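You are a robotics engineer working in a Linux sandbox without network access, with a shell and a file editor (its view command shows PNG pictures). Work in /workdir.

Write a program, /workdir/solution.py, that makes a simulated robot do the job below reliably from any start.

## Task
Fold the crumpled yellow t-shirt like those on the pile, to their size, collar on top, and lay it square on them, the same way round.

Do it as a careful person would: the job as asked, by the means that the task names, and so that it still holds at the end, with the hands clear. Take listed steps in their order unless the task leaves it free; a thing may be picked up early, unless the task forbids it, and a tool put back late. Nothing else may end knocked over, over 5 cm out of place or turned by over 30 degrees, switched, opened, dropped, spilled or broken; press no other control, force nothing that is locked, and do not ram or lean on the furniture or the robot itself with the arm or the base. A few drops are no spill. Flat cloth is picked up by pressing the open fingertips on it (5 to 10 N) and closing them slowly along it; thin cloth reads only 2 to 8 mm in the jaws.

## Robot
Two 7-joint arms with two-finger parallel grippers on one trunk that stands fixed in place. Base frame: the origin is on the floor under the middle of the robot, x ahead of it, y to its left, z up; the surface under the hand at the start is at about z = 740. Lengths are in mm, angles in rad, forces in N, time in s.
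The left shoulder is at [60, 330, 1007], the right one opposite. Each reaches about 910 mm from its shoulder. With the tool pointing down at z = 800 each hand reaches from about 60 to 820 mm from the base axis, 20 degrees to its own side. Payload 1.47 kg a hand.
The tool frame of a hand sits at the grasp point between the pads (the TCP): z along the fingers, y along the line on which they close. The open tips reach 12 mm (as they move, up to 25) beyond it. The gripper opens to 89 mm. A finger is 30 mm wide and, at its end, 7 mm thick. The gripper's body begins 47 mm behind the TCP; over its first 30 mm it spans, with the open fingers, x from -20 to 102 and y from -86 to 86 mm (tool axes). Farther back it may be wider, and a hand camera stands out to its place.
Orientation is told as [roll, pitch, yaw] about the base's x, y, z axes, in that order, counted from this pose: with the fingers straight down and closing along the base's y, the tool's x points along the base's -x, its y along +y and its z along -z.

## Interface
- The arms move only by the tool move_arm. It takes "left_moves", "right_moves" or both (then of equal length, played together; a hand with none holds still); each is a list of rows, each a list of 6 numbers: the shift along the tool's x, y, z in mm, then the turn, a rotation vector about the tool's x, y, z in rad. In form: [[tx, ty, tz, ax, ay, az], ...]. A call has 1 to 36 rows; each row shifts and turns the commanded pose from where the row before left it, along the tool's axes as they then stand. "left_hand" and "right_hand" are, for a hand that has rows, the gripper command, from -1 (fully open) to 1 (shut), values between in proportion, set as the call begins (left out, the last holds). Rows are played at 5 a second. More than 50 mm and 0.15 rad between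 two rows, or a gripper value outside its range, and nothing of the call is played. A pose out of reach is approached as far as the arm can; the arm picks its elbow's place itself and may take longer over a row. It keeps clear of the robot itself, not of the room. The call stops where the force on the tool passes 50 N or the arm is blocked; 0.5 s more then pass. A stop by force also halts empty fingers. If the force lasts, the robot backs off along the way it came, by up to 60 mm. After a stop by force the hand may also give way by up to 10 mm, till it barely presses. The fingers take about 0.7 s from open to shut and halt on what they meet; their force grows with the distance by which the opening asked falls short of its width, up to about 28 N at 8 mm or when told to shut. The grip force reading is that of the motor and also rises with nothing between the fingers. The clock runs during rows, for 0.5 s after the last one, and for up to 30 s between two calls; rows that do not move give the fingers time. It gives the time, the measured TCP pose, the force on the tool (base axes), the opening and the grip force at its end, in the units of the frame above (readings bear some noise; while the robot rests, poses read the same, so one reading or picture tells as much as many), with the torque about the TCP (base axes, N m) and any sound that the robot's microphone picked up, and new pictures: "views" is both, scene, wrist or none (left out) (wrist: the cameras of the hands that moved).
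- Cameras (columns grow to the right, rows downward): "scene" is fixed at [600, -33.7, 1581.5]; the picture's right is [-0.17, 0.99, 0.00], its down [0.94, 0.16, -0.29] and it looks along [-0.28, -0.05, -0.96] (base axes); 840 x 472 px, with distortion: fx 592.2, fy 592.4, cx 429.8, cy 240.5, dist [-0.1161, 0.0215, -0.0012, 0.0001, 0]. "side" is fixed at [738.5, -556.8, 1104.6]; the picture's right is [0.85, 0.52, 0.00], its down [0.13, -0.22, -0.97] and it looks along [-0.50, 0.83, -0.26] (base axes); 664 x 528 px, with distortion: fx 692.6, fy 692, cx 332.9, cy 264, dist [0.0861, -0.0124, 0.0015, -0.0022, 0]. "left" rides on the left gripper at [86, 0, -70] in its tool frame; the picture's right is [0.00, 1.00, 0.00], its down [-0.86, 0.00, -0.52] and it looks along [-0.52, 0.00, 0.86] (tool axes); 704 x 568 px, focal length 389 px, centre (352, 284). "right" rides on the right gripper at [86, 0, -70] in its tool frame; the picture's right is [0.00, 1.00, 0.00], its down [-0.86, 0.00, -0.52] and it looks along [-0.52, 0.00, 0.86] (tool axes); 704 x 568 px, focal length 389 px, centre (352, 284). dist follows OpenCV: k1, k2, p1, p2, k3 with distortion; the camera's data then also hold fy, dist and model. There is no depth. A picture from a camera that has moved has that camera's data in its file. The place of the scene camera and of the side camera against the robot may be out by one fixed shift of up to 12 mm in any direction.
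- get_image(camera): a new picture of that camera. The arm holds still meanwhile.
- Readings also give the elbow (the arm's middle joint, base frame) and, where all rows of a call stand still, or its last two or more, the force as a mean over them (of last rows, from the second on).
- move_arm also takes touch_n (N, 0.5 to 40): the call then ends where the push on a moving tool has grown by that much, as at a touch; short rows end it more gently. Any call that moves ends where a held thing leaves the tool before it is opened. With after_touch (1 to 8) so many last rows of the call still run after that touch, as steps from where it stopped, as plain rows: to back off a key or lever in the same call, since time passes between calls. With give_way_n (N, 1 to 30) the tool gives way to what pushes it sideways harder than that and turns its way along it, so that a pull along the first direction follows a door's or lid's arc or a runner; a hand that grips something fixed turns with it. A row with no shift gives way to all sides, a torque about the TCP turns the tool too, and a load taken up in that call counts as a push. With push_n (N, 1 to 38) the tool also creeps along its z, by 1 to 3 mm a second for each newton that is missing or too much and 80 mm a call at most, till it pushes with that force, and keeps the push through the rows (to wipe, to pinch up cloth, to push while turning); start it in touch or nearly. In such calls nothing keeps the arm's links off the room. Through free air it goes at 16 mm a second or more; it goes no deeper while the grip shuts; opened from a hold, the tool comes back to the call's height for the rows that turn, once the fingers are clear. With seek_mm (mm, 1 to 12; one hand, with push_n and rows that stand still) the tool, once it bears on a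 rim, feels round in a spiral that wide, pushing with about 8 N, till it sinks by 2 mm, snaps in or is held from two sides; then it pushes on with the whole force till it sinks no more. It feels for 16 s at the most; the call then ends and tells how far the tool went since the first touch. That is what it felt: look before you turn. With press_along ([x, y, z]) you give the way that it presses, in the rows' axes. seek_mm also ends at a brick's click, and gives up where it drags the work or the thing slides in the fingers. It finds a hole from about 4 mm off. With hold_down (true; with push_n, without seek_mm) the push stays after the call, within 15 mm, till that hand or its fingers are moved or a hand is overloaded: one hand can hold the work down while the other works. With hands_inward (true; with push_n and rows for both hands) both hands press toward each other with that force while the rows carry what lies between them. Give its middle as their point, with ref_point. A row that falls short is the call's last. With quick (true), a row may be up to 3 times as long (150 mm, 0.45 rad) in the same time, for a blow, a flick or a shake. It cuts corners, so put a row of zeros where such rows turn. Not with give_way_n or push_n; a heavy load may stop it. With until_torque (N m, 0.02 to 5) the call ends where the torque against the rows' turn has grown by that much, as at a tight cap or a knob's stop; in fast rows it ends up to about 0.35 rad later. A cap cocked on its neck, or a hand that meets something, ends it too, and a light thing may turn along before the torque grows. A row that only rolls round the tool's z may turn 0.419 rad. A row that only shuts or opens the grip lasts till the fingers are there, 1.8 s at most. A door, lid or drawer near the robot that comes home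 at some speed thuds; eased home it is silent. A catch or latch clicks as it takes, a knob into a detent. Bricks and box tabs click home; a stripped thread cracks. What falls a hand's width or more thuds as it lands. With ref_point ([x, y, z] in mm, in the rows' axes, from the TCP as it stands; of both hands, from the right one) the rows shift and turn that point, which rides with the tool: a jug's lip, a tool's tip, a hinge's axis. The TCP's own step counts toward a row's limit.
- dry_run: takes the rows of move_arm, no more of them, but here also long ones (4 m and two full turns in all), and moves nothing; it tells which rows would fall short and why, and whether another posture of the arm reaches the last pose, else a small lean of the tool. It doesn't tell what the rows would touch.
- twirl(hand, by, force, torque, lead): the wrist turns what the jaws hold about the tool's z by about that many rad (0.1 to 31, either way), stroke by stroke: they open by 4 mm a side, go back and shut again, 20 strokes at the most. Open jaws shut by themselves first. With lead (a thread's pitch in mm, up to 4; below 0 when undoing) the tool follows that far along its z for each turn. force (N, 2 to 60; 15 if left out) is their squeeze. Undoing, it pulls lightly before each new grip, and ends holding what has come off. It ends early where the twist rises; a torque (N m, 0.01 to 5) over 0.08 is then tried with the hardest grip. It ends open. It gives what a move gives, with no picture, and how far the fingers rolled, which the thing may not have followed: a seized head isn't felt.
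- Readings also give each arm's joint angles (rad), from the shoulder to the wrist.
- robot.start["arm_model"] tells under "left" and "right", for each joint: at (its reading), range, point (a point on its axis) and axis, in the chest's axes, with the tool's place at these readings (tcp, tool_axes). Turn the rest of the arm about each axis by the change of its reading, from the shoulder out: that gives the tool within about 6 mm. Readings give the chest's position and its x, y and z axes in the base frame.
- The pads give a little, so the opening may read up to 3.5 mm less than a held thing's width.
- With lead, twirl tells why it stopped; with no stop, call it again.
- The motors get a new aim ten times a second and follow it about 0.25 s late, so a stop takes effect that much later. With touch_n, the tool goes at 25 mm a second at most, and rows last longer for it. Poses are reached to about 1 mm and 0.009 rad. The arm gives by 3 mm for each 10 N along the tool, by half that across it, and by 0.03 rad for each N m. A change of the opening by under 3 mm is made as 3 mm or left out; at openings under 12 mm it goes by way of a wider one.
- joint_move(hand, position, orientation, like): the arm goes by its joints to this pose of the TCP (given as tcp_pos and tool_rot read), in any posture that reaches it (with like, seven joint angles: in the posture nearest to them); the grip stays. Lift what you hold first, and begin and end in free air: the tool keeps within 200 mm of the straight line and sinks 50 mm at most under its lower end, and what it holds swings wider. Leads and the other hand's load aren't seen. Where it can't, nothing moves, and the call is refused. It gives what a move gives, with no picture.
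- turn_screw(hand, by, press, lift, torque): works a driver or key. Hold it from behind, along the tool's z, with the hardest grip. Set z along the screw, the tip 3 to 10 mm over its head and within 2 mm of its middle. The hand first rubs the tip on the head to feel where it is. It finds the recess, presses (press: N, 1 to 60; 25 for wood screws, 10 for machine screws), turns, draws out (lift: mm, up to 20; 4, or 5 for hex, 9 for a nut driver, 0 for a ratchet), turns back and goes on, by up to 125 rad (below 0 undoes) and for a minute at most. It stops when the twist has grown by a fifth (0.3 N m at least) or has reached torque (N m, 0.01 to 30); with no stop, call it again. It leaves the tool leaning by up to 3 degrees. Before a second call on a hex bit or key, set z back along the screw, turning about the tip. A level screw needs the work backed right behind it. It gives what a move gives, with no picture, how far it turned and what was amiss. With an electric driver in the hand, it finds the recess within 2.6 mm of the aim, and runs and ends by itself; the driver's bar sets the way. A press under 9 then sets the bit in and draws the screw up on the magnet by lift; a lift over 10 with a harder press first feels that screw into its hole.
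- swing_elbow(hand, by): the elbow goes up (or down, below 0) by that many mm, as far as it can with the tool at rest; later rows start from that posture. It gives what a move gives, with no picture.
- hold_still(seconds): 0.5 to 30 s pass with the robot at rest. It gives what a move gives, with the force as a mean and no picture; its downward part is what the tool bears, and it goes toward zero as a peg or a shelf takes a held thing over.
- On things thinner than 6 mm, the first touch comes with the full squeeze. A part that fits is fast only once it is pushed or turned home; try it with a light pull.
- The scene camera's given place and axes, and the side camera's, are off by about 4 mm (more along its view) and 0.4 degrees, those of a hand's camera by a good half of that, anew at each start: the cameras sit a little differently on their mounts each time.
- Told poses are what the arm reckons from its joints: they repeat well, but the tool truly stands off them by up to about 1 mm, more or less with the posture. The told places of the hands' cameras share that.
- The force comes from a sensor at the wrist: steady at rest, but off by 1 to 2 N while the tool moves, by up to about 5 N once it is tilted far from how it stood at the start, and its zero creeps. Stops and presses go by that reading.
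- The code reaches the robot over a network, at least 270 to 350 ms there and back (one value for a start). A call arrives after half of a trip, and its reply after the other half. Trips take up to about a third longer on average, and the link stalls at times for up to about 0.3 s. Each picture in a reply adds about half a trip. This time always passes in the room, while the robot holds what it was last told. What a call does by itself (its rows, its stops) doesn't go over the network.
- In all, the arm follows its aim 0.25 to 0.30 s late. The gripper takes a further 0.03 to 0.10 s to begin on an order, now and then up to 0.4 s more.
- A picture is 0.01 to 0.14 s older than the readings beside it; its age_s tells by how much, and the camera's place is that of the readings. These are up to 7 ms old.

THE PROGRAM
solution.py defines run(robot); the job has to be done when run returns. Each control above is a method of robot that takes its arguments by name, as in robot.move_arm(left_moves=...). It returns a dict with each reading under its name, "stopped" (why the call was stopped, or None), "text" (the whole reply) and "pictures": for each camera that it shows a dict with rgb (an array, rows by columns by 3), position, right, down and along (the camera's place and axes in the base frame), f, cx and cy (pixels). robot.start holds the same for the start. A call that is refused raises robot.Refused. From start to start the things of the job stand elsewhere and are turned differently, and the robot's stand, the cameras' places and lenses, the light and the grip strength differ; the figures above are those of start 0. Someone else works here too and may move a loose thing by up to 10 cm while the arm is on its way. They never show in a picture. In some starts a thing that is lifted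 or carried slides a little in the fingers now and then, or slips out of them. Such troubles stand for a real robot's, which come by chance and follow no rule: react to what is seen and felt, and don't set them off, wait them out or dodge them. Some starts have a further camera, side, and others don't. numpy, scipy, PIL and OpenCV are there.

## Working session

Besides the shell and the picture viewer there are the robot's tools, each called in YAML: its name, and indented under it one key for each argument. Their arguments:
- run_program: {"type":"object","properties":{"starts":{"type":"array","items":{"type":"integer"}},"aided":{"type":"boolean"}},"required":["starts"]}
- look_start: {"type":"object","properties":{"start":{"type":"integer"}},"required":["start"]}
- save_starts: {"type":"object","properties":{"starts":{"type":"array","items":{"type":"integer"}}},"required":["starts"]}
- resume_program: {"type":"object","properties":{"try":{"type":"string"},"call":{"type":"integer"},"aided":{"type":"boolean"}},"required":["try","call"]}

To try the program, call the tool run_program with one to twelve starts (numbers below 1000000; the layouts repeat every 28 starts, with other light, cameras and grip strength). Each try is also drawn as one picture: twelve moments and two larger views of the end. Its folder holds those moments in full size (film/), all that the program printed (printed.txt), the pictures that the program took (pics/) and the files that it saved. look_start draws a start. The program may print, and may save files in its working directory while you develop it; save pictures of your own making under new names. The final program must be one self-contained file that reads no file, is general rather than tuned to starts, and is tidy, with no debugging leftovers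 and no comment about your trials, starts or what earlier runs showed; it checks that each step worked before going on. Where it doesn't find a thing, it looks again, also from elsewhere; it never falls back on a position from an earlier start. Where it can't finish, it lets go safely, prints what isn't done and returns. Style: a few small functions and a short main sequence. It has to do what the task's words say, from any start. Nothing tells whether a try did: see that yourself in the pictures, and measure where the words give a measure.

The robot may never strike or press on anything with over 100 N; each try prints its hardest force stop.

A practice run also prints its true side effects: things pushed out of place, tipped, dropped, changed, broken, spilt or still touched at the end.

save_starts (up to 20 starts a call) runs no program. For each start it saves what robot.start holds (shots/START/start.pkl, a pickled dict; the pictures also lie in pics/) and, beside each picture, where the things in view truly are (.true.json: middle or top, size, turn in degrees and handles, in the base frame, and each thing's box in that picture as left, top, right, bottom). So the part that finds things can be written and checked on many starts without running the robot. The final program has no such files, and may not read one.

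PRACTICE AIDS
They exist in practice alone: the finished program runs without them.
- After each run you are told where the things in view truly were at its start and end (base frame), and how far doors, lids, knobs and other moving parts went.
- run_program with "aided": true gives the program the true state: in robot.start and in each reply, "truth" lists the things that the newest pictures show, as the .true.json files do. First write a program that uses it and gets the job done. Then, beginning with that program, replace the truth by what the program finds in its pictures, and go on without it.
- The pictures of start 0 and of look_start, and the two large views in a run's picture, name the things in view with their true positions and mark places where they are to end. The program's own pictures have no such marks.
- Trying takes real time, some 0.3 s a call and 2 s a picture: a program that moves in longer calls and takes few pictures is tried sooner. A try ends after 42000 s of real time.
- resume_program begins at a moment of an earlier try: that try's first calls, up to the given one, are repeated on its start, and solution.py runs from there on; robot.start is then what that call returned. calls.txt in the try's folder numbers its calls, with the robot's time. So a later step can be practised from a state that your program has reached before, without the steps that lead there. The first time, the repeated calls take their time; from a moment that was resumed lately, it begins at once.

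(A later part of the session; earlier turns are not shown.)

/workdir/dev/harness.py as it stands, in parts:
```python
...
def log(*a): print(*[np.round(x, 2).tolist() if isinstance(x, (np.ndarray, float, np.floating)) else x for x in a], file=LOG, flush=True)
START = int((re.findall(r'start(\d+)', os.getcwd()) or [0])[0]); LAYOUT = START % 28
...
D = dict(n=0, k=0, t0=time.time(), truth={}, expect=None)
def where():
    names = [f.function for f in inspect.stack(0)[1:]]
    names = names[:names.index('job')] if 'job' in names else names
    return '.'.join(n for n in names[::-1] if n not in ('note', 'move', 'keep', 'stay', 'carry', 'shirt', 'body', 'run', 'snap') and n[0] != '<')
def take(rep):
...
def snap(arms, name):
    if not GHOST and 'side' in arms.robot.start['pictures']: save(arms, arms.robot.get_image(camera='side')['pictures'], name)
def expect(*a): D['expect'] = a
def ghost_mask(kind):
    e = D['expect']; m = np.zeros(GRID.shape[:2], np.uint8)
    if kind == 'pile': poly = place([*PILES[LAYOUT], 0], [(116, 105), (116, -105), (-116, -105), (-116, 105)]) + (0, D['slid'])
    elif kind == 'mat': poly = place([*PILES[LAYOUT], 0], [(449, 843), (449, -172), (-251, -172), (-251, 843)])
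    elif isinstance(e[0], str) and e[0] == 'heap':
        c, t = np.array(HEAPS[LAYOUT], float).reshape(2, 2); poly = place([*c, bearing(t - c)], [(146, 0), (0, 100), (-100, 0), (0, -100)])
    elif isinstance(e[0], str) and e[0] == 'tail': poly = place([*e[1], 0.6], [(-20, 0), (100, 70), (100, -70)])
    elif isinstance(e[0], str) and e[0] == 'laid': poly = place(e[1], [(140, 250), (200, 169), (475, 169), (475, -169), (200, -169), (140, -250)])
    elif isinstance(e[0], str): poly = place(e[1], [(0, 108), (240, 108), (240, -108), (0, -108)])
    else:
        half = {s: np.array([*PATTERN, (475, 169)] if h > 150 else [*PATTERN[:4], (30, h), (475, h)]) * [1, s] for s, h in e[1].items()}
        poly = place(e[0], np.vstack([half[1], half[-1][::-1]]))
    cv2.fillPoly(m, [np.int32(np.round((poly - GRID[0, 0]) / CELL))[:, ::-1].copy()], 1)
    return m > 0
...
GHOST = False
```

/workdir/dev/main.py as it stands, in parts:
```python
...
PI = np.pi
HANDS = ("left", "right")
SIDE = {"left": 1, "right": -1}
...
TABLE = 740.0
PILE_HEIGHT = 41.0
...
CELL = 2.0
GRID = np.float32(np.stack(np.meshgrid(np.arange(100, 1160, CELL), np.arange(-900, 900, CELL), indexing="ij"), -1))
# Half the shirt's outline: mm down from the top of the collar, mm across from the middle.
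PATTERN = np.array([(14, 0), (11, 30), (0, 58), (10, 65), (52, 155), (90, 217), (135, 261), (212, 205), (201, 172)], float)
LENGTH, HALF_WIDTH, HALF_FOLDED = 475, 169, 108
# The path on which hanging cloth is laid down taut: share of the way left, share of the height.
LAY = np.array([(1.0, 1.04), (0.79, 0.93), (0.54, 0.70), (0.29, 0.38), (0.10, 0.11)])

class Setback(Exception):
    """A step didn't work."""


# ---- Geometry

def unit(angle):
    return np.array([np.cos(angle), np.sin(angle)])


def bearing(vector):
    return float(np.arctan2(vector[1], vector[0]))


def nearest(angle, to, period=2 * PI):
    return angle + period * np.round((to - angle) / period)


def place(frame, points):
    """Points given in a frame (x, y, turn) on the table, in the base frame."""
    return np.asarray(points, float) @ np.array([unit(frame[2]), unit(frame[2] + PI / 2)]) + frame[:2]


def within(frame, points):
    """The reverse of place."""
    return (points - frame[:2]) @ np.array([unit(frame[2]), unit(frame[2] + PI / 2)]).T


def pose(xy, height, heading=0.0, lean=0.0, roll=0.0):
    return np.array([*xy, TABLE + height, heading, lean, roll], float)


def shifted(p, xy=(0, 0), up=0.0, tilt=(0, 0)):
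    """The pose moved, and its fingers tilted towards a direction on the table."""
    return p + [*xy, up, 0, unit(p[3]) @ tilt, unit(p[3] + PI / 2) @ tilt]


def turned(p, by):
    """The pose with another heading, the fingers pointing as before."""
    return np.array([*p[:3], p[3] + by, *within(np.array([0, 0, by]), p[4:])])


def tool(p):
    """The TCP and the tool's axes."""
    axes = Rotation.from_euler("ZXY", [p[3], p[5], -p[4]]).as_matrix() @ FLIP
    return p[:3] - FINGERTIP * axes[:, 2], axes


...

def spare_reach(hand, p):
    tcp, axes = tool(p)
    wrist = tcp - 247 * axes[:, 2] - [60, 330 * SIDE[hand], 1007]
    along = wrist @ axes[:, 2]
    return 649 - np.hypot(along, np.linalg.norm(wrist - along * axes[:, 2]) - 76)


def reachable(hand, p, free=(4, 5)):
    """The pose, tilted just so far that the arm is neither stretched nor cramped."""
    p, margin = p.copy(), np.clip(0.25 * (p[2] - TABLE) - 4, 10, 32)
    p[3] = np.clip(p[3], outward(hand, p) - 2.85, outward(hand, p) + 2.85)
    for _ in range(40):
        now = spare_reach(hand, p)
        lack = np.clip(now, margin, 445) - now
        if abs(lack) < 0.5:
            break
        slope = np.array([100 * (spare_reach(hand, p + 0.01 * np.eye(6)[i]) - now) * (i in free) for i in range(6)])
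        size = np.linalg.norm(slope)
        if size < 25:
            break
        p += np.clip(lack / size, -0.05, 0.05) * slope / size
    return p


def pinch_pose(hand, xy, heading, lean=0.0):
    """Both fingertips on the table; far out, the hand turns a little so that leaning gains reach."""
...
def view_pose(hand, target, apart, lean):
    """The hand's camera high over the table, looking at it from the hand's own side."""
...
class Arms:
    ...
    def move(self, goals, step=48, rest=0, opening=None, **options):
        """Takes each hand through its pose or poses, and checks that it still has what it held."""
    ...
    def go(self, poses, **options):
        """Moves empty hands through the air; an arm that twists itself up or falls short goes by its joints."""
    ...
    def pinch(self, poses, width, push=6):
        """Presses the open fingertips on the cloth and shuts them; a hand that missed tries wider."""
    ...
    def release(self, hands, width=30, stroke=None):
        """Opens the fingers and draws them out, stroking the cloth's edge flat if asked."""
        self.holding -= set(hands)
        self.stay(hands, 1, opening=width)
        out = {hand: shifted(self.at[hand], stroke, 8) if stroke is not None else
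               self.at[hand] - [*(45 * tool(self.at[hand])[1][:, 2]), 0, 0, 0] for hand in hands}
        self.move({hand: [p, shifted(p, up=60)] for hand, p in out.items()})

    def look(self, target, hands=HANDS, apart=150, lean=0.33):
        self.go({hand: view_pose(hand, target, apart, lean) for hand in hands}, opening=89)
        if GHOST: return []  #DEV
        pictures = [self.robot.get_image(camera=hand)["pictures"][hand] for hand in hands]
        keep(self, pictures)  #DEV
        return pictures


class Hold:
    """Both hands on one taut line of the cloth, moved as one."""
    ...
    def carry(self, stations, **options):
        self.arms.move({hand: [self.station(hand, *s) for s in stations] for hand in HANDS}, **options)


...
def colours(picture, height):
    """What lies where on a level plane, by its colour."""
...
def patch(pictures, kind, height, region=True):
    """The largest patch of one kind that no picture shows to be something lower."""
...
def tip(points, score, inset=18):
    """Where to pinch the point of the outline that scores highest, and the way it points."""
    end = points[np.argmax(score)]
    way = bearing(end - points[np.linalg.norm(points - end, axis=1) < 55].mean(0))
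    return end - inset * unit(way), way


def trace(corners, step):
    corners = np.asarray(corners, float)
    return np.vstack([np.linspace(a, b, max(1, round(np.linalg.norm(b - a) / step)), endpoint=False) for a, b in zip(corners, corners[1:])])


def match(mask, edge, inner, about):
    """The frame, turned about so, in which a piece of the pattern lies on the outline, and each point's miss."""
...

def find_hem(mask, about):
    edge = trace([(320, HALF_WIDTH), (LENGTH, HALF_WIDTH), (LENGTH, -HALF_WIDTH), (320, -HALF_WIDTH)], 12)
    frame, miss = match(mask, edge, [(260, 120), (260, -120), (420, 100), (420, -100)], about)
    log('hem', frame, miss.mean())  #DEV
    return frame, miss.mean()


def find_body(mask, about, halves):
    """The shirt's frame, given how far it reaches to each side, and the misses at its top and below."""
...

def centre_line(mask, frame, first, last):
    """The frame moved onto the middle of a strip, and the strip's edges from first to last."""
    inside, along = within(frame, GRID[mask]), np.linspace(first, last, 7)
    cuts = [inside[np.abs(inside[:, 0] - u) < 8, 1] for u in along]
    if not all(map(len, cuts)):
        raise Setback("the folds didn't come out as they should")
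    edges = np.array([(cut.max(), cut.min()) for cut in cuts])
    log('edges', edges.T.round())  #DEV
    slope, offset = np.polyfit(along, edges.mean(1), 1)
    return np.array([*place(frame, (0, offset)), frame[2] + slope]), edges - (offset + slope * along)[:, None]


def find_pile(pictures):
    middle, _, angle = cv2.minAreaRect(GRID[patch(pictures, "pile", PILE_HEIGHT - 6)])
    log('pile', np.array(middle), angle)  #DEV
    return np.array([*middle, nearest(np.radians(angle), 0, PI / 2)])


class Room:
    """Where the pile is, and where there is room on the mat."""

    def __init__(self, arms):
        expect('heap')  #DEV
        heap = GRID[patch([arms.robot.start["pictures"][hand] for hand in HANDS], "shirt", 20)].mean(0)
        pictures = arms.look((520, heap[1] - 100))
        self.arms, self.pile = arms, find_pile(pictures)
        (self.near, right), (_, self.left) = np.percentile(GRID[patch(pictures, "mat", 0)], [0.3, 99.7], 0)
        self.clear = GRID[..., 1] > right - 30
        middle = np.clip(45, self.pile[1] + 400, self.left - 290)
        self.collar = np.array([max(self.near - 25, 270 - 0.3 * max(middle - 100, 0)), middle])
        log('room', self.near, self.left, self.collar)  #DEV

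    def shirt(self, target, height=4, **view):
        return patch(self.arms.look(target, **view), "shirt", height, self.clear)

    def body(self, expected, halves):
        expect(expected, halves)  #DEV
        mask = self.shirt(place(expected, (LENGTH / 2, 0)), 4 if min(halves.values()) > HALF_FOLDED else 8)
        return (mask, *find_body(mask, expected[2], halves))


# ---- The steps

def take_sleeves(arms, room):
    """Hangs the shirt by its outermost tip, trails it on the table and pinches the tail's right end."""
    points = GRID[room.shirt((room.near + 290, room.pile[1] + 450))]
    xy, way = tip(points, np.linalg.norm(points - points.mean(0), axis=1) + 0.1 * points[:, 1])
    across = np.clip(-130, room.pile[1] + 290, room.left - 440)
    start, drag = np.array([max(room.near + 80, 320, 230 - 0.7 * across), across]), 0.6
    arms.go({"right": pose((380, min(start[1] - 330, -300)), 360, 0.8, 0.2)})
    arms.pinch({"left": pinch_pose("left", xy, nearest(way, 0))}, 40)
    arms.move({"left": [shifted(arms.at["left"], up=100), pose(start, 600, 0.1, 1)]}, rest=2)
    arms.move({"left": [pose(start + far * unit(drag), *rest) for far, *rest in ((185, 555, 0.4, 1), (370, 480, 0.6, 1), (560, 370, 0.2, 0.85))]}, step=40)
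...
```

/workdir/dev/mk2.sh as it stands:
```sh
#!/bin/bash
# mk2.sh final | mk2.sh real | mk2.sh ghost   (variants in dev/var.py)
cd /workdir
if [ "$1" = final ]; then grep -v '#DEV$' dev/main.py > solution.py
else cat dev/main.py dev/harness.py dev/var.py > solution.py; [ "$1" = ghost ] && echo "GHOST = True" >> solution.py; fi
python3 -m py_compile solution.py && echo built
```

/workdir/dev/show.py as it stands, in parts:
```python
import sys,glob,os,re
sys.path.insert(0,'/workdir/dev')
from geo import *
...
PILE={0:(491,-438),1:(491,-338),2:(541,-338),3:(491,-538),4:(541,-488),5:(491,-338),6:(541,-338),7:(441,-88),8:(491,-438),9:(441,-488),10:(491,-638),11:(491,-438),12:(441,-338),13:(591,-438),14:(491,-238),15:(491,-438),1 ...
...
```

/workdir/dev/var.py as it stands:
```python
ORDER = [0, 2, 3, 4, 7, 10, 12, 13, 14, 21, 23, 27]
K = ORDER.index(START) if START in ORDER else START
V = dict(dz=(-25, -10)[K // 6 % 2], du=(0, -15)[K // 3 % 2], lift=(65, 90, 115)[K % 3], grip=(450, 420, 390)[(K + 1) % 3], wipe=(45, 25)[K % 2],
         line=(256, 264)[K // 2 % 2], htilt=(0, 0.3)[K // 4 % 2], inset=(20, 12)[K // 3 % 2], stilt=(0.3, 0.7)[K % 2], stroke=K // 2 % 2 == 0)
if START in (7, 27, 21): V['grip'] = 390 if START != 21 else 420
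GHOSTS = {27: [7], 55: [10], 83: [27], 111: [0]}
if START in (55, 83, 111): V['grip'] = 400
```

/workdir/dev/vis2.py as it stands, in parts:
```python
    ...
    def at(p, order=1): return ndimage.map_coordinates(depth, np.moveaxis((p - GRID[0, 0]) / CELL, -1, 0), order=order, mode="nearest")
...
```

```bash
cd /workdir; python3 - <<'E'
s=open('dev/main.py').read()
def rep(a,b,cnt=1):
    global s
    assert s.count(a)==cnt,(a,s.count(a))
    s=s.replace(a,b)

# reach
rep('''def spare_reach(hand, p):
    tcp, axes = tool(p)
    wrist = tcp - 247 * axes[:, 2] - [60, 330 * SIDE[hand], 1007]
    along = wrist @ axes[:, 2]
    return 649 - np.hypot(along, np.linalg.norm(wrist - along * axes[:, 2]) - 76)
''','''def spare_reach(hand, p):
    """How far the arm is from being stretched out or cramped."""
    tcp, axes = tool(p)
    wrist = tcp - 247 * axes[:, 2] - [60, 330 * SIDE[hand], 1007]
    along = wrist @ axes[:, 2]
    return min(649 - np.hypot(along, np.linalg.norm(wrist - along * axes[:, 2]) - 76), np.hypot(*wrist[:2]) - 190)
''')
rep('''        lack = np.clip(now, margin, 445) - now
        if abs(lack) < 0.5:
            break
''','''        if now > margin - 0.5:
            break
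''')
rep("p += np.clip(lack / size, -0.05, 0.05) * slope / size","p += min((margin - now) / size, 0.05) * slope / size")
i=s.index('def find_hem'); j=s.index('def centre_line')
s=s[:i]+'''def find_body(mask, about, first=320, halves=(HALF_WIDTH, HALF_WIDTH)):
    """The shirt's frame, from its hem and its sides below first, and how far the outline misses."""
    left, right = halves
    edge = trace([(first, left), (LENGTH, left), (LENGTH, -right), (first, -right)], 12)
    frame, miss = match(mask, edge, [(u, v) for u in (260, 420) for v in (left - 50, 50 - right)], about)
    log('body', frame, miss.mean())  #DEV
    return frame, miss.mean()


'''+s[j:]
i=s.index('def find_pile'); 
s=s[:i]+'''def find_pile(pictures):
    middle, size, angle = cv2.minAreaRect(GRID[patch(pictures, "pile", PILE_HEIGHT - 6)])
    log('pile', np.array(middle), np.array(size), angle)  #DEV
    if min(size) < 170 or max(size) > 280:
        raise Setback("the pile isn't to be seen whole")
    return np.array([*middle, nearest(np.radians(angle), 0, PI / 2)])


class Room:
    """Where the pile is, and where there is room on the mat."""

    def __init__(self, arms):
        expect('heap')  #DEV
        self.arms, self.slid = arms, 0.0
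        try:
            across = GRID[patch([arms.robot.start["pictures"][hand] for hand in HANDS], "shirt", 20)][:, 1].mean()
        except Setback:
            across = 0
        self.pile, mat = self.search(lambda pictures: (find_pile(pictures), patch(pictures, "mat", 0)), (520, across - 100))
        (self.near, right), (_, self.left) = np.percentile(GRID[mat], [0.3, 99.7], 0)
        self.clear = GRID[..., 1] > right - 30
        middle = np.clip(45, self.pile[1] + 400, self.left - 290)
        self.collar = np.array([max(self.near - 25, 270 - 0.3 * max(middle - 100, 0)), middle])
        log('room', self.near, self.left, self.collar)  #DEV

    def search(self, find, target, **view):
        """What find makes of new pictures of the target; where it fails, it gets some from other places."""
        for shift in (0, -180, 180):
            try:
                return find(self.arms.look(np.add(target, (0, shift)), **view))
            except Setback as why:
                log('      ! search', why)  #DEV
                failure = why
        raise failure

    def shirt(self, target, height=4, **view):
        return self.search(lambda pictures: patch(pictures, "shirt", height, self.clear), target, **view)

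    def find_pile(self, target):
        self.pile = self.search(find_pile, target, hands=["right"], apart=0)


# ---- The steps

def take_sleeves(arms, room, leftward):
    """Hangs the shirt by an outermost tip, trails it on the table and pinches the tail's right end."""
    expect('heap')  #DEV
    points = GRID[room.shirt((room.near + 290, room.pile[1] + 450))]
    xy, way = tip(points, np.linalg.norm(points - points.mean(0), axis=1) + leftward * points[:, 1])
    across = np.clip(-130, room.pile[1] + 290, room.left - 440)
    start, drag = np.array([max(room.near + 80, 320, 230 - 0.7 * across), across]), 0.6
    arms.go({"right": pose((380, min(start[1] - 330, xy[1] - 330, -300)), 360, 0.8, 0.2)})
    arms.pinch({"left": pinch_pose("left", xy, nearest(way, 0))}, 40)
    arms.move({"left": [shifted(arms.at["left"], up=100), pose(start, 600, 0.1, 1)]}, rest=2)
    arms.move({"left": [pose(start + far * unit(drag), *rest) for far, *rest in ((185, 555, 0.4, 1), (370, 480, 0.6, 1), (560, 370, 0.2, 0.85))]}, step=40)
    expect('tail', start + 330 * unit(drag))  #DEV
    points = GRID[room.shirt(start + 330 * unit(drag), hands=["right"], apart=230, lean=0.6)]
    xy, way = tip(points, points @ unit(drag + PI + 0.8))
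    p = pinch_pose("right", xy, nearest(way, 0.8, PI), 0.25)
    arms.go({"right": shifted(p, (-40, -130), 130)})
    arms.pinch({"right": p}, 40)


def lay_out(arms, room):
    """Stretches the shirt between its sleeves and lays it down towards the robot."""
    end, drop = np.array([max(room.collar[0] + 100, room.near + 90), room.collar[1]]), 355
    hold = Hold(arms)
    hold.grips = {hand: (nearest(PI / 2, heading, PI), 0) for hand, (heading, _) in hold.grips.items()}
    hold.width = min(hold.width, 430)
    if GHOST: hold.width = 430  #DEV
    arms.move({hand: [shifted(arms.at[hand], up=70 * (hand == "right")), hold.station(hand, end + (260, 0), drop + 20)] for hand in HANDS})
    if GHOST: arms.move({hand: shifted(arms.at[hand], (0, SIDE[hand] * 35)) for hand in HANDS})  #DEV
    if GHOST: return hold.__setattr__('width', 495), hold.carry([(end + (left * (drop + 25), 0), high * drop) for left, high in LAY] + [(end, 14)]), arms.release(HANDS)  #DEV
    arms.move({hand: shifted(arms.at[hand], (0, SIDE[hand] * 130)) for hand in HANDS}, step=5, touch_n=3)
    hold.width = Hold(arms, 5).width
    log('width', hold.width)  #DEV
    hold.carry([(end + (left * (drop + 25), 0), high * drop) for left, high in LAY] + [(end, 14)], step=40)
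    arms.release(HANDS)


def lift_hem(arms, room, body, fold):
    """Lifts the hem till the top of the shirt, which lies folded back, falls open; lays it down again."""
    arms.pinch({hand: pinch_pose(hand, place(body, (LENGTH - 20, SIDE[hand] * 148)), body[2], 0.2) for hand in HANDS}, 32)
    hold, end = Hold(arms, -2), room.collar + (LENGTH - 20, 0)
    top, height = place(body, (fold + V['du'], 0)), (LENGTH - 20 - fold + V['dz']) / LAY[0, 1]
    hold.carry([(hold.middle + left * (top - hold.middle), 8 + high * height, hold.turn) for left, high in LAY[::-1]], step=35, rest=3)
    hold.carry([(end + left * (top - end), high * height, left * hold.turn) for left, high in LAY[1:]] + [(end, 14)], step=35)
    arms.release(HANDS)


def open_out(arms, room):
    """Lifts the hem as often as it takes for the shirt to lie open and flat; returns its outline and frame."""
    for lifts in range(4):
        expect(*((np.r_[room.collar, 0], [169, 169]) if lifts else ('laid', np.r_[room.collar - (40, 0), 0])))  #DEV
        pictures = arms.look(room.collar + (250, 0))
        mask = patch(pictures, "shirt", 4, room.clear)
        body, miss = find_body(mask, 0)
        if miss > 8:
            raise Crosswise("the shirt didn't spread out")
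        inside = within(body, GRID[mask])
        fold = inside[np.abs(inside[:, 1]) < 60, 0].min()
        log('fold', fold, inside[:, 1].max(), inside[:, 1].min())  #DEV
        if fold < 65 and miss < 6:
            break
        if lifts == 3:
            raise Setback("the shirt doesn't lie flat")
        lift_hem(arms, room, body, max(fold, 100))
    if not GHOST: log('print', int((colours(pictures[0], 4)["print"] & mask).sum() * 4))  #DEV
    if any((colours(picture, 4)["print"] & mask).sum() * CELL ** 2 > 1500 for picture in pictures):
        raise Crosswise("the shirt lies front up")
    if min(inside[:, 1].max(), -inside[:, 1].min()) < HALF_WIDTH + 25:
        raise Setback("a sleeve is tucked away")
    return mask, body


def arc(p, line, out, share, rise, tilt=0.0):
    """The pose after that share of half a turn about a fold line; out points from the line to the pose."""
    radius, angle = (p[:2] - line) @ out, share * PI
    p = turned(p, 2 * share * (nearest(bearing(out) + PI / 2, p[3], PI) - p[3]))
    tilt -= share * place([0, 0, p[3]], p[4:]) @ out
    p = shifted(p, radius * (np.cos(angle) - 1) * out, tilt=tilt * out)
    p[2] = TABLE + 8 + 0.85 * radius * np.sin(angle) + (rise - 8) * share
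    return p


def fold_side(arms, mask, body, side, drag):
    """Turns one side over by its sleeve and hem corner, after drawing the shirt that far to this side."""
    near, far = HANDS[::side]
    out, inside = side * unit(body[2] + PI / 2), within(body, GRID[mask])
    points = GRID[mask][inside[:, 0] < 230]
    sleeve = tip(points, points @ (out - 0.3 * unit(body[2])), 25)[0]
    for along in range(V['grip'], 419, -10):
        edge = (side * inside[np.abs(inside[:, 0] - along) < 12, 1]).max()
        corner = pinch_pose(far, place(body, (along, side * (edge - 18))), body[2], 0.1)
        if corner[4] < 0.6:
            break
    log('corner', along, corner[3:], spare_reach(far, corner))  #DEV
    arms.pinch({near: pinch_pose(near, sleeve, body[2], np.interp(sleeve[0], (300, 400, 500), (0, 0.25, 0.6))), far: corner}, 36, 7.5)
    line, start = place(body, (0, side * (HALF_FOLDED + 9))), dict(arms.at)

    def station(hand, share, tilt, slide=drag):
        return shifted(arc(start[hand], line, out, share, 24, tilt), slide * out)

    stations = [(0.15, 0)] + [(share, drag) for share in np.linspace(0.15, 1, 8)]
    arms.move({far: [station(far, share, 0.7 * share, slide) for share, slide in stations],
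               near: [station(near, min(share, 0.75), -0.25 * share, slide) for share, slide in stations]}, step=25)
    snap(arms, 'over')  #DEV
    arms.release([far])
    arms.go({far: pose(place(body, (330, -side * 330)), 300, body[2], 0.3)})
    arms.move({near: [station(near, 0.87, 0.3), station(near, 1, 0.6)]}, step=25)
    arms.release([near], stroke=-25 * out)
    return body + [*(drag * out), 0]


def fold_sides(arms, room, mask, body):
    halves, first = [HALF_WIDTH, HALF_WIDTH], -1 if body[1] > -10 else 1
    goal = np.clip(first * 45, room.pile[1] + 290, room.left - 185)
    for side, drag in ((first, max(first * (goal - body[1]), 0)), (-first, 0)):
        body = fold_side(arms, mask, body, side, drag)
        halves[side < 0] = HALF_FOLDED - 5
        expect(body, halves)  #DEV
        mask = room.shirt(place(body, (LENGTH / 2, 0)), 8)
        body, miss = find_body(mask, body[2], 230, halves)
        if miss > 14:
            raise Setback("a side didn't fold over")
    return mask, body


def fold_half(arms, mask, body):
    """Turns the hem over onto the collar."""
    body, edges = centre_line(mask, body, 70, LENGTH - 25)
    arms.pinch({hand: pinch_pose(hand, place(body, (LENGTH - 22, edge - SIDE[hand] * 24)), body[2] - SIDE[hand] * PI / 2, 0.55)
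                for hand, edge in zip(HANDS, edges[-1])}, 38, 7)
    line, out, start = place(body, (V['line'], 0)), unit(body[2]), dict(arms.at)
    arms.move({hand: [arc(start[hand], line, out, share, 46) for share in np.linspace(0, 1, 9)[1:]] for hand in HANDS}, step=25)
    snap(arms, 'half')  #DEV
    arms.release(HANDS)
    return body


def slide_pile(arms, room, by):
    """Pushes the pile sideways by its foot, with the open fingers; to the right they reach in under what lies on it."""
    way, skew, lean, height, contact = (1, -0.06, 0, -5, 131) if by > 0 else (-1, 0.11, 0.75, 4, 110)
    start, end = (pose(room.pile[:2] + (0, y - way * contact), height, way * PI / 2 + skew, lean) for y in (-25 * way, by))
    arms.go({"right": shifted(start, up=140)}, opening=89)
    arms.move({"right": start})
    arms.move({"right": end}, step=14)
    snap(arms, 'slid')  #DEV
    arms.move({"right": [shifted(end, (0, -way * 25)), shifted(end, (0, -way * 25), 140)]})
    room.pile, room.slid = room.pile + (0, by, 0), room.slid + by
    if GHOST: D['slid'] = room.slid  #DEV


def fetch_pile(arms, room):
    """Slides the pile to where the left hand reaches over all of it."""
    arms.go({"left": view_pose("left", (450, max(room.pile[1] + 400, 0)), 150, 0.33)})
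    room.find_pile(room.pile[:2])
    for shift in range(0, 300, 10):
        if spare_reach("left", reachable("left", pose(room.pile[:2] + (135, 85 + shift), 300, -PI / 2, 0.6))) > 24:
            break
    if shift:
        slide_pile(arms, room, shift + 20)
        room.find_pile(room.pile[:2])


def stack(arms, room, body):
    """Lifts the packet by its fold and lays it on the pile from the far edge to the near one."""
    expect('packet', body)  #DEV
    mask = room.shirt(place(body, (160, 0)), 15)
    spine = np.percentile(within(body, GRID[mask])[:, 0], 99)
    body, edges = centre_line(mask, body, 80, spine - 15)
    log('spine', spine)  #DEV
    grips = {hand: place(body, (spine - 12, edge - SIDE[hand] * 22)) for hand, edge in zip(HANDS, edges[-1])}
    arms.go({"right": pose(grips["right"] - (60, 100), 260, 0.3 - PI / 2)})
    arms.pinch({hand: pinch_pose(hand, grips[hand], body[2] - PI / 2, lean) for hand, lean in zip(HANDS, (0.6, -0.1))}, 44, 7)
    hold = Hold(arms, -3)
    hold.carry([(hold.middle - back * unit(body[2]), height, hold.turn) for back, height in ((20, 90), (60, 190), (100, 300))], step=30, rest=2)
    snap(arms, 'spine')  #DEV

    def station(left, height):
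        return place(room.pile, (V['span'] * left - V['end'], 0)), PILE_HEIGHT + height, room.pile[2], 0.7 * (1 - left)

    hold.carry([station(1, 262)], step=30, rest=3)
    hold.carry([station(left, 8 + high * 228) for left, high in LAY] + [station(0, 24)], step=25)
    snap(arms, 'on')  #DEV
    arms.release(HANDS, 36)
    arms.move({"left": shifted(arms.at["left"], (0, 100), 80)})
    arms.go({"left": pose((480, max(room.pile[1] + 550, 150)), 360, -PI / 2, 0.3)})


def inspect_pile(arms, room):
    """Checks that the packet has the pile's size and place, and that nothing sticks out."""
    expect('packet', np.r_[place(room.pile, (-120, 0)), room.pile[2]])  #DEV
    mask = room.shirt(room.pile[:2], PILE_HEIGHT + 12, hands=["right"], apart=0)
    inside = within(room.pile, GRID[mask])
    low, high = np.percentile(inside, [0.05, 99.95], 0)
    log('onpile', low, high)  #DEV
    centre_line(mask, room.pile, -80, 80)


def fold_and_stack(arms, room, leftward):
    take_sleeves(arms, room, leftward)
    lay_out(arms, room)
    mask, body = open_out(arms, room)
    mask, body = fold_sides(arms, room, mask, body)
    body = fold_half(arms, mask, body)
    fetch_pile(arms, room)
    stack(arms, room, body)
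    inspect_pile(arms, room)
    if room.slid:
        slide_pile(arms, room, -room.slid)
    arms.look(room.pile[:2], ["right"], 0)  #DEV
    snap(arms, 'end')  #DEV


def run(robot):
    arms = Arms(robot)
    room, leftward = Room(arms), 0.1
    for _ in range(V['attempts']):
        try:
            return fold_and_stack(arms, room, leftward)
        except Setback as why:
            print("Not done:", why)
            log('      ! setback', why)  #DEV
            leftward = -1 if isinstance(why, Crosswise) else 0.1
            arms.release(HANDS)
'''
rep('''class Setback(Exception):
    """A step didn't work."""
''','''class Setback(Exception):
    """A step didn't work."""


class Crosswise(Setback):
    """The hands didn't have the sleeves, or each had the other's."""
''')
open('dev/main.py','w').write(s)
h=open('dev/harness.py').read()
h=h.replace("for s, h in e[1].items()}","for s, h in zip((1, -1), e[1])}").replace("'shirt', 'body', 'run', 'snap')","'shirt', 'search', 'run', 'snap', 'fold_and_stack')")
h=h.replace("def ghost_mask(kind):","PATTERN = np.array([(14, 0), (11, 30), (0, 58), (10, 65), (52, 155), (90, 217), (135, 261), (212, 205), (201, 172)], float)\ndef ghost_mask(kind):")
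open('dev/harness.py','w').write(h)
s=open('dev/main.py').read()
i=s.index("# Half the shirt's outline"); j=s.index("LENGTH, HALF_WIDTH")
s=s[:i]+s[j:]
open('dev/main.py','w').write(s)
open('dev/var.py','w').write('''ORDER = [0, 2, 3, 5, 7, 10, 12, 13, 14, 21, 23, 27]
K = ORDER.index(START) if START in ORDER else START
V = dict(dz=(-25, -15)[K // 6 % 2], du=-10, grip=450, line=(252, 260)[K // 2 % 2], span=(238, 250)[K % 2], end=103, attempts=1)
GHOSTS = {27: [7], 55: [10], 83: [27], 111: [21]}
''')
E
dev/mk2.sh real; cat > /tmp/t3.py <<'E'
import sys
exec(open('/workdir/dev/main.py').read())
sys.path.insert(0,'/workdir/dev')
from show import PILE
seen=set()
for k,(px,py) in PILE.items():
    if (px,py) in seen: continue
    seen.add((px,py))
    near,left=px-251,py+843
    mid=np.clip(45,py+400,left-290); c=np.array([max(near-25,270-0.3*max(mid-100,0)),mid])
    first=-1 if mid>-10 else 1
    goal=np.clip(first*45,py+290,left-185); drag=max(first*(goal-mid),0)
    out=[]
    y=mid
    for side in (first,-first):
        nr,far=HANDS[::side]
        for u in (450,420):
            p=pinch_pose(far,(c[0]+u,y+side*150),0,0.1); out.append((u,round(p[3],1),round(p[4],2),round(spare_reach(far,p))))
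        y+=first*drag if side==first else 0
    for h in HANDS:
        p=pinch_pose(h,(c[0]+453,y+SIDE[h]*80),-SIDE[h]*PI/2,0.55); out.append((h[0],round(p[3],1),round(p[4],2),round(spare_reach(h,p))))
    print(k,c.round(),y,str(out).replace('np.float64','').replace(' ',''))
E
python3 /tmp/t3.py
```

```text
built
0 [270.  45.] -45 [(450,(0.0),(0.37),10),(420,(0.0),(0.24),10),(450,(0.0),(0.37),10),(420,(0.0),(0.24),10),('l',(-1.6),(0.55),43),('r',(1.6),(0.55),59)]
1 [270.  62.] -45 [(450,(0.0),(0.31),10),(420,(0.0),(0.19),10),(450,(0.0),(0.37),10),(420,(0.0),(0.24),10),('l',(-1.6),(0.55),43),('r',(1.6),(0.55),59)]
2 [270.  62.] -45 [(450,(0.0),(0.31),10),(420,(0.0),(0.19),10),(450,(0.0),(0.37),10),(420,(0.0),(0.24),10),('l',(-1.6),(0.55),43),('r',(1.6),(0.55),59)]
3 [270.  15.] -45 [(450,(0.0),(0.48),10),(420,(0.0),(0.34),10),(450,(0.0),(0.37),10),(420,(0.0),(0.24),10),('l',(-1.6),(0.55),43),('r',(1.6),(0.55),59)]
4 [270.  45.] -45 [(450,(0.0),(0.37),10),(420,(0.0),(0.24),10),(450,(0.0),(0.37),10),(420,(0.0),(0.24),10),('l',(-1.6),(0.55),43),('r',(1.6),(0.55),59)]
7 [206. 312.] 202 [(450,(0.0),(0.1),131),(420,(0.0),(0.1),160),(450,(0.6),(1.05),-8),(420,(0.6),(1.05),10),('l',(-1.6),(0.55),118),('r',(1.6),(0.55),47)]
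9 [270.  45.] -45 [(450,(0.0),(0.37),10),(420,(0.0),(0.24),10),(450,(0.0),(0.37),10),(420,(0.0),(0.24),10),('l',(-1.6),(0.55),43),('r',(1.6),(0.55),59)]
10 [270. -85.] 20 [(450,(0.0),(0.24),10),(420,(0.0),(0.13),10),(450,(0.0),(0.46),10),(420,(0.0),(0.32),10),('l',(-1.6),(0.55),56),('r',(1.6),(0.55),49)]
12 [270.  62.] -45 [(450,(0.0),(0.31),10),(420,(0.0),(0.19),10),(450,(0.0),(0.37),10),(420,(0.0),(0.24),10),('l',(-1.6),(0.55),43),('r',(1.6),(0.55),59)]
13 [315  45] -45 [(450,(-0.1),(0.54),10),(420,(0.0),(0.43),10),(450,(0.1),(0.54),10),(420,(0.0),(0.43),10),('l',(-1.5),(0.55),13),('r',(1.6),(0.55),14)]
14 [251. 162.] 52 [(450,(0.0),(0.1),33),(420,(0.0),(0.1),59),(450,(0.2),(0.59),11),(420,(0.1),(0.5),10),('l',(-1.6),(0.55),78),('r',(1.6),(0.55),60)]
16 [270.  45.] -45 [(450,(0.0),(0.37),10),(420,(0.0),(0.24),10),(450,(0.0),(0.37),10),(420,(0.0),(0.24),10),('l',(-1.6),(0.55),43),('r',(1.6),(0.55),59)]
17 [270.  45.] -45 [(450,(0.0),(0.37),10),(420,(0.0),(0.24),10),(450,(0.0),(0.37),10),(420,(0.0),(0.24),10),('l',(-1.6),(0.55),43),('r',(1.6),(0.55),59)]
20 [270.  45.] -45 [(450,(0.0),(0.37),10),(420,(0.0),(0.24),10),(450,(0.0),(0.37),10),(420,(0.0),(0.24),10),('l',(-1.6),(0.55),43),('r',(1.6),(0.55),59)]
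21 [236. 212.] 102 [(450,(0.0),(0.1),68),(420,(0.0),(0.1),95),(450,(0.3),(0.74),11),(420,(0.2),(0.64),11),('l',(-1.6),(0.55),95),('r',(1.6),(0.55),60)]
22 [266. 112.] 2 [(450,(0.0),(0.16),10),(420,(0.0),(0.1),21),(450,(0.1),(0.49),10),(420,(0.0),(0.39),10),('l',(-1.6),(0.55),56),('r',(1.6),(0.55),56)]
23 [315  15] -45 [(450,(-0.2),(0.63),11),(420,(-0.1),(0.51),11),(450,(0.1),(0.54),10),(420,(0.0),(0.43),10),('l',(-1.5),(0.55),13),('r',(1.6),(0.55),14)]
27 [365 112] 2 [(450,(-0.1),(0.58),11),(420,(0.0),(0.46),10),(450,(0.6),(1.0),2),(420,(0.4),(0.78),12),('l',(-1.3),(0.73),11),('r',(1.3),(0.74),11)]
```

run_program:
  starts: [0,2,3,5,7,10,12,13,14,21,23,27]
  aided: true

```text
start 0: the program ran to its end; ended at 289 s after 113 calls; force stops 0; side effects: none; picture: runs/023_start0/film.png
truly, at the start (base frame, mm): yellow t-shirt middle [562.0, -3.0, 766.0], its own corners (two of the hem, then the upper outer ends) [[510.0, -34.0, 746.0], [530.0, 16.0, 742.0], [576.0, -35.0, 741.0], [540.0, 141.0, 747.0]], the middle of its top edge [596.0, 40.0, 742.0], 20% lying open
truly, at the end (base frame, mm): yellow t-shirt middle [476.0, -439.0, 799.0], its own corners (two of the hem, then the upper outer ends) [[574.0, -382.0, 805.0], [574.0, -498.0, 792.0], [497.0, -397.0, 794.0], [510.0, -451.0, 794.0]], the middle of its top edge [599.0, -453.0, 783.0], 26% lying open

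start 2: the program ran to its end; ended at 258 s after 107 calls; force stops 0; side effects: none; picture: runs/023_start2/film.png
truly, at the start (base frame, mm): yellow t-shirt middle [632.0, 141.0, 766.0], its own corners (two of the hem, then the upper outer ends) [[574.0, 125.0, 746.0], [606.0, 168.0, 742.0], [638.0, 107.0, 741.0], [648.0, 287.0, 747.0]], the middle of its top edge [676.0, 175.0, 742.0], 21% lying open; folded teal t-shirt middle [541.0, -338.0, 771.0], turned -89.0 degrees; folded grey t-shirt middle [539.0, -346.0, 750.0], turned -91.0 degrees
truly, at the end (base frame, mm): yellow t-shirt middle [529.0, -335.0, 795.0], its own corners (two of the hem, then the upper outer ends) [[658.0, -242.0, 754.0], [632.0, -434.0, 784.0], [545.0, -308.0, 799.0], [575.0, -335.0, 787.0]], the middle of its top edge [642.0, -360.0, 800.0], 30% lying open

start 3: the program ran to its end; ended at 314 s after 136 calls; force stops 0; side effects: none; picture: runs/023_start3/film.png
truly, at the start (base frame, mm): yellow t-shirt middle [516.0, -102.0, 766.0], its own corners (two of the hem, then the upper outer ends) [[456.0, -105.0, 746.0], [497.0, -70.0, 742.0], [513.0, -137.0, 741.0], [565.0, 35.0, 747.0]], the middle of its top edge [567.0, -80.0, 742.0], 20% lying open; folded teal t-shirt middle [491.0, -538.0, 771.0], turned -89.0 degrees
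truly, at the end (base frame, mm): yellow t-shirt middle [476.0, -534.0, 795.0], its own corners (two of the hem, then the upper outer ends) [[574.0, -418.0, 790.0], [560.0, -573.0, 793.0], [535.0, -563.0, 802.0], [500.0, -561.0, 789.0]], the middle of its top edge [609.0, -533.0, 783.0], 30% lying open; folded teal t-shirt middle [494.0, -528.0, 771.0], turned -89.0 degrees

start 5: the program ran to its end; ended at 253 s after 107 calls; force stops 0; side effects: none; picture: runs/023_start5/film.png
truly, at the start (base frame, mm): yellow t-shirt middle [496.0, 166.0, 766.0], its own corners (two of the hem, then the upper outer ends) [[440.0, 145.0, 746.0], [469.0, 191.0, 742.0], [505.0, 132.0, 741.0], [501.0, 312.0, 747.0]], the middle of its top edge [538.0, 202.0, 742.0], 20% lying open; folded teal t-shirt middle [491.0, -338.0, 771.0], turned -89.0 degrees; folded grey t-shirt middle [489.0, -346.0, 750.0], turned -91.0 degrees
truly, at the end (base frame, mm): yellow t-shirt middle [479.0, -336.0, 797.0], its own corners (two of the hem, then the upper outer ends) [[569.0, -259.0, 803.0], [561.0, -383.0, 783.0], [535.0, -334.0, 805.0], [525.0, -338.0, 798.0]], the middle of its top edge [601.0, -331.0, 783.0], 28% lying open

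start 7: the program ran to its end; ended at 176 s after 73 calls; force stops 0; side effects: none; picture: runs/023_start7/film.png
truly, at the start (base frame, mm): yellow t-shirt middle [487.0, 427.0, 766.0], its own corners (two of the hem, then the upper outer ends) [[428.0, 420.0, 746.0], [467.0, 458.0, 742.0], [487.0, 392.0, 741.0], [527.0, 568.0, 747.0]], the middle of its top edge [537.0, 453.0, 742.0], 20% lying open; folded teal t-shirt middle [441.0, -88.0, 771.0], turned -89.0 degrees; folded grey t-shirt middle [439.0, -96.0, 750.0], turned -91.0 degrees
truly, at the end (base frame, mm): yellow t-shirt middle [430.0, 251.0, 745.0], its own corners (two of the hem, then the upper outer ends) [[686.0, 380.0, 742.0], [670.0, 158.0, 772.0], [315.0, 241.0, 770.0], [312.0, 485.0, 741.0]], the middle of its top edge [213.0, 230.0, 742.0], 77% lying open
Not done: the fingers didn't catch the cloth

start 10: the program ran to its end; ended at 337 s after 131 calls; force stops 0; side effects: none; picture: runs/023_start10/film.png
truly, at the start (base frame, mm): yellow t-shirt middle [554.0, -242.0, 766.0], its own corners (two of the hem, then the upper outer ends) [[500.0, -268.0, 746.0], [524.0, -219.0, 742.0], [565.0, -275.0, 741.0], [545.0, -96.0, 747.0]], the middle of its top edge [592.0, -201.0, 742.0], 20% lying open; folded teal t-shirt middle [491.0, -638.0, 771.0], turned -89.0 degrees; folded grey t-shirt middle [489.0, -646.0, 750.0], turned -91.0 degrees
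truly, at the end (base frame, mm): yellow t-shirt middle [484.0, -644.0, 797.0], its own corners (two of the hem, then the upper outer ends) [[579.0, -573.0, 786.0], [593.0, -695.0, 788.0], [517.0, -624.0, 789.0], [541.0, -654.0, 802.0]], the middle of its top edge [608.0, -657.0, 783.0], 27% lying open; folded teal t-shirt middle [497.0, -638.0, 771.0], turned -89.0 degrees

start 12: the program ran to its end; ended at 273 s after 114 calls; force stops 0; side effects: none; picture: runs/023_start12/film.png
truly, at the start (base frame, mm): yellow t-shirt middle [484.0, 50.0, 766.0], its own corners (two of the hem, then the upper outer ends) [[433.0, 19.0, 746.0], [452.0, 69.0, 742.0], [499.0, 18.0, 741.0], [461.0, 194.0, 747.0]], the middle of its top edge [518.0, 94.0, 742.0], 20% lying open; folded teal t-shirt middle [441.0, -338.0, 771.0], turned -89.0 degrees
truly, at the end (base frame, mm): yellow t-shirt middle [429.0, -330.0, 795.0], its own corners (two of the hem, then the upper outer ends) [[490.0, -223.0, 742.0], [508.0, -392.0, 783.0], [473.0, -340.0, 800.0], [481.0, -325.0, 789.0]], the middle of its top edge [555.0, -335.0, 783.0], 29% lying open

start 13: the program ran to its end; ended at 303 s after 124 calls; force stops 0; side effects: none; picture: runs/023_start13/film.png
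truly, at the start (base frame, mm): yellow t-shirt middle [581.0, -29.0, 766.0], its own corners (two of the hem, then the upper outer ends) [[523.0, -45.0, 746.0], [555.0, -2.0, 742.0], [587.0, -63.0, 741.0], [596.0, 117.0, 747.0]], the middle of its top edge [625.0, 5.0, 742.0], 20% lying open; folded teal t-shirt middle [591.0, -438.0, 771.0], turned -89.0 degrees; folded grey t-shirt middle [589.0, -446.0, 750.0], turned -91.0 degrees
truly, at the end (base frame, mm): yellow t-shirt middle [592.0, -421.0, 792.0], its own corners (two of the hem, then the upper outer ends) [[686.0, -325.0, 758.0], [651.0, -528.0, 783.0], [637.0, -435.0, 789.0], [681.0, -349.0, 793.0]], the middle of its top edge [718.0, -462.0, 770.0], 34% lying open; folded teal t-shirt middle [590.0, -430.0, 771.0], turned -90.0 degrees

start 14: the program ran to its end; ended at 273 s after 107 calls; force stops 0; side effects: none; picture: runs/023_start14/film.png
truly, at the start (base frame, mm): yellow t-shirt middle [471.0, 208.0, 766.0], its own corners (two of the hem, then the upper outer ends) [[423.0, 174.0, 746.0], [438.0, 225.0, 742.0], [488.0, 178.0, 741.0], [438.0, 350.0, 747.0]], the middle of its top edge [502.0, 255.0, 742.0], 21% lying open; folded teal t-shirt middle [491.0, -238.0, 771.0], turned -89.0 degrees; folded grey t-shirt middle [489.0, -246.0, 750.0], turned -91.0 degrees
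truly, at the end (base frame, mm): yellow t-shirt middle [461.0, -242.0, 800.0], its own corners (two of the hem, then the upper outer ends) [[578.0, -203.0, 784.0], [535.0, -285.0, 783.0], [498.0, -241.0, 811.0], [481.0, -298.0, 810.0]], the middle of its top edge [585.0, -244.0, 783.0], 24% lying open

start 21: the program ran to its end; ended at 269 s after 112 calls; force stops 0; side effects: none; picture: runs/023_start21/film.png
truly, at the start (base frame, mm): yellow t-shirt middle [472.0, 316.0, 766.0], its own corners (two of the hem, then the upper outer ends) [[420.0, 286.0, 746.0], [440.0, 336.0, 742.0], [486.0, 284.0, 741.0], [452.0, 460.0, 747.0]], the middle of its top edge [507.0, 359.0, 742.0], 20% lying open; folded teal t-shirt middle [441.0, -188.0, 771.0], turned -89.0 degrees; folded grey t-shirt middle [439.0, -196.0, 750.0], turned -91.0 degrees
truly, at the end (base frame, mm): yellow t-shirt middle [437.0, -192.0, 795.0], its own corners (two of the hem, then the upper outer ends) [[564.0, -98.0, 784.0], [512.0, -247.0, 784.0], [476.0, -160.0, 798.0], [489.0, -231.0, 791.0]], the middle of its top edge [559.0, -198.0, 783.0], 28% lying open

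start 23: the program ran to its end; ended at 314 s after 127 calls; force stops 0; side effects: none; picture: runs/023_start23/film.png
truly, at the start (base frame, mm): yellow t-shirt middle [598.0, -144.0, 766.0], its own corners (two of the hem, then the upper outer ends) [[540.0, -156.0, 746.0], [574.0, -115.0, 742.0], [602.0, -178.0, 741.0], [624.0, 0.0, 747.0]], the middle of its top edge [645.0, -113.0, 742.0], 20% lying open
truly, at the end (base frame, mm): yellow t-shirt middle [584.0, -543.0, 795.0], its own corners (two of the hem, then the upper outer ends) [[663.0, -426.0, 742.0], [676.0, -615.0, 785.0], [615.0, -536.0, 810.0], [616.0, -542.0, 786.0]], the middle of its top edge [718.0, -549.0, 784.0], 31% lying open; folded teal t-shirt middle [598.0, -543.0, 771.0], turned -86.0 degrees

start 27: the program ran to its end; ended at 268 s after 113 calls; force stops 0; side effects: none; picture: runs/023_start27/film.png
truly, at the start (base frame, mm): yellow t-shirt middle [645.0, 217.0, 766.0], its own corners (two of the hem, then the upper outer ends) [[591.0, 192.0, 746.0], [616.0, 240.0, 742.0], [656.0, 184.0, 741.0], [638.0, 363.0, 747.0]], the middle of its top edge [684.0, 257.0, 742.0], 21% lying open; folded teal t-shirt middle [641.0, -288.0, 771.0], turned -89.0 degrees
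truly, at the end (base frame, mm): yellow t-shirt middle [636.0, -277.0, 791.0], its own corners (two of the hem, then the upper outer ends) [[700.0, -175.0, 742.0], [663.0, -397.0, 759.0], [674.0, -293.0, 790.0], [710.0, -254.0, 791.0]], the middle of its top edge [770.0, -296.0, 767.0], 35% lying open
```

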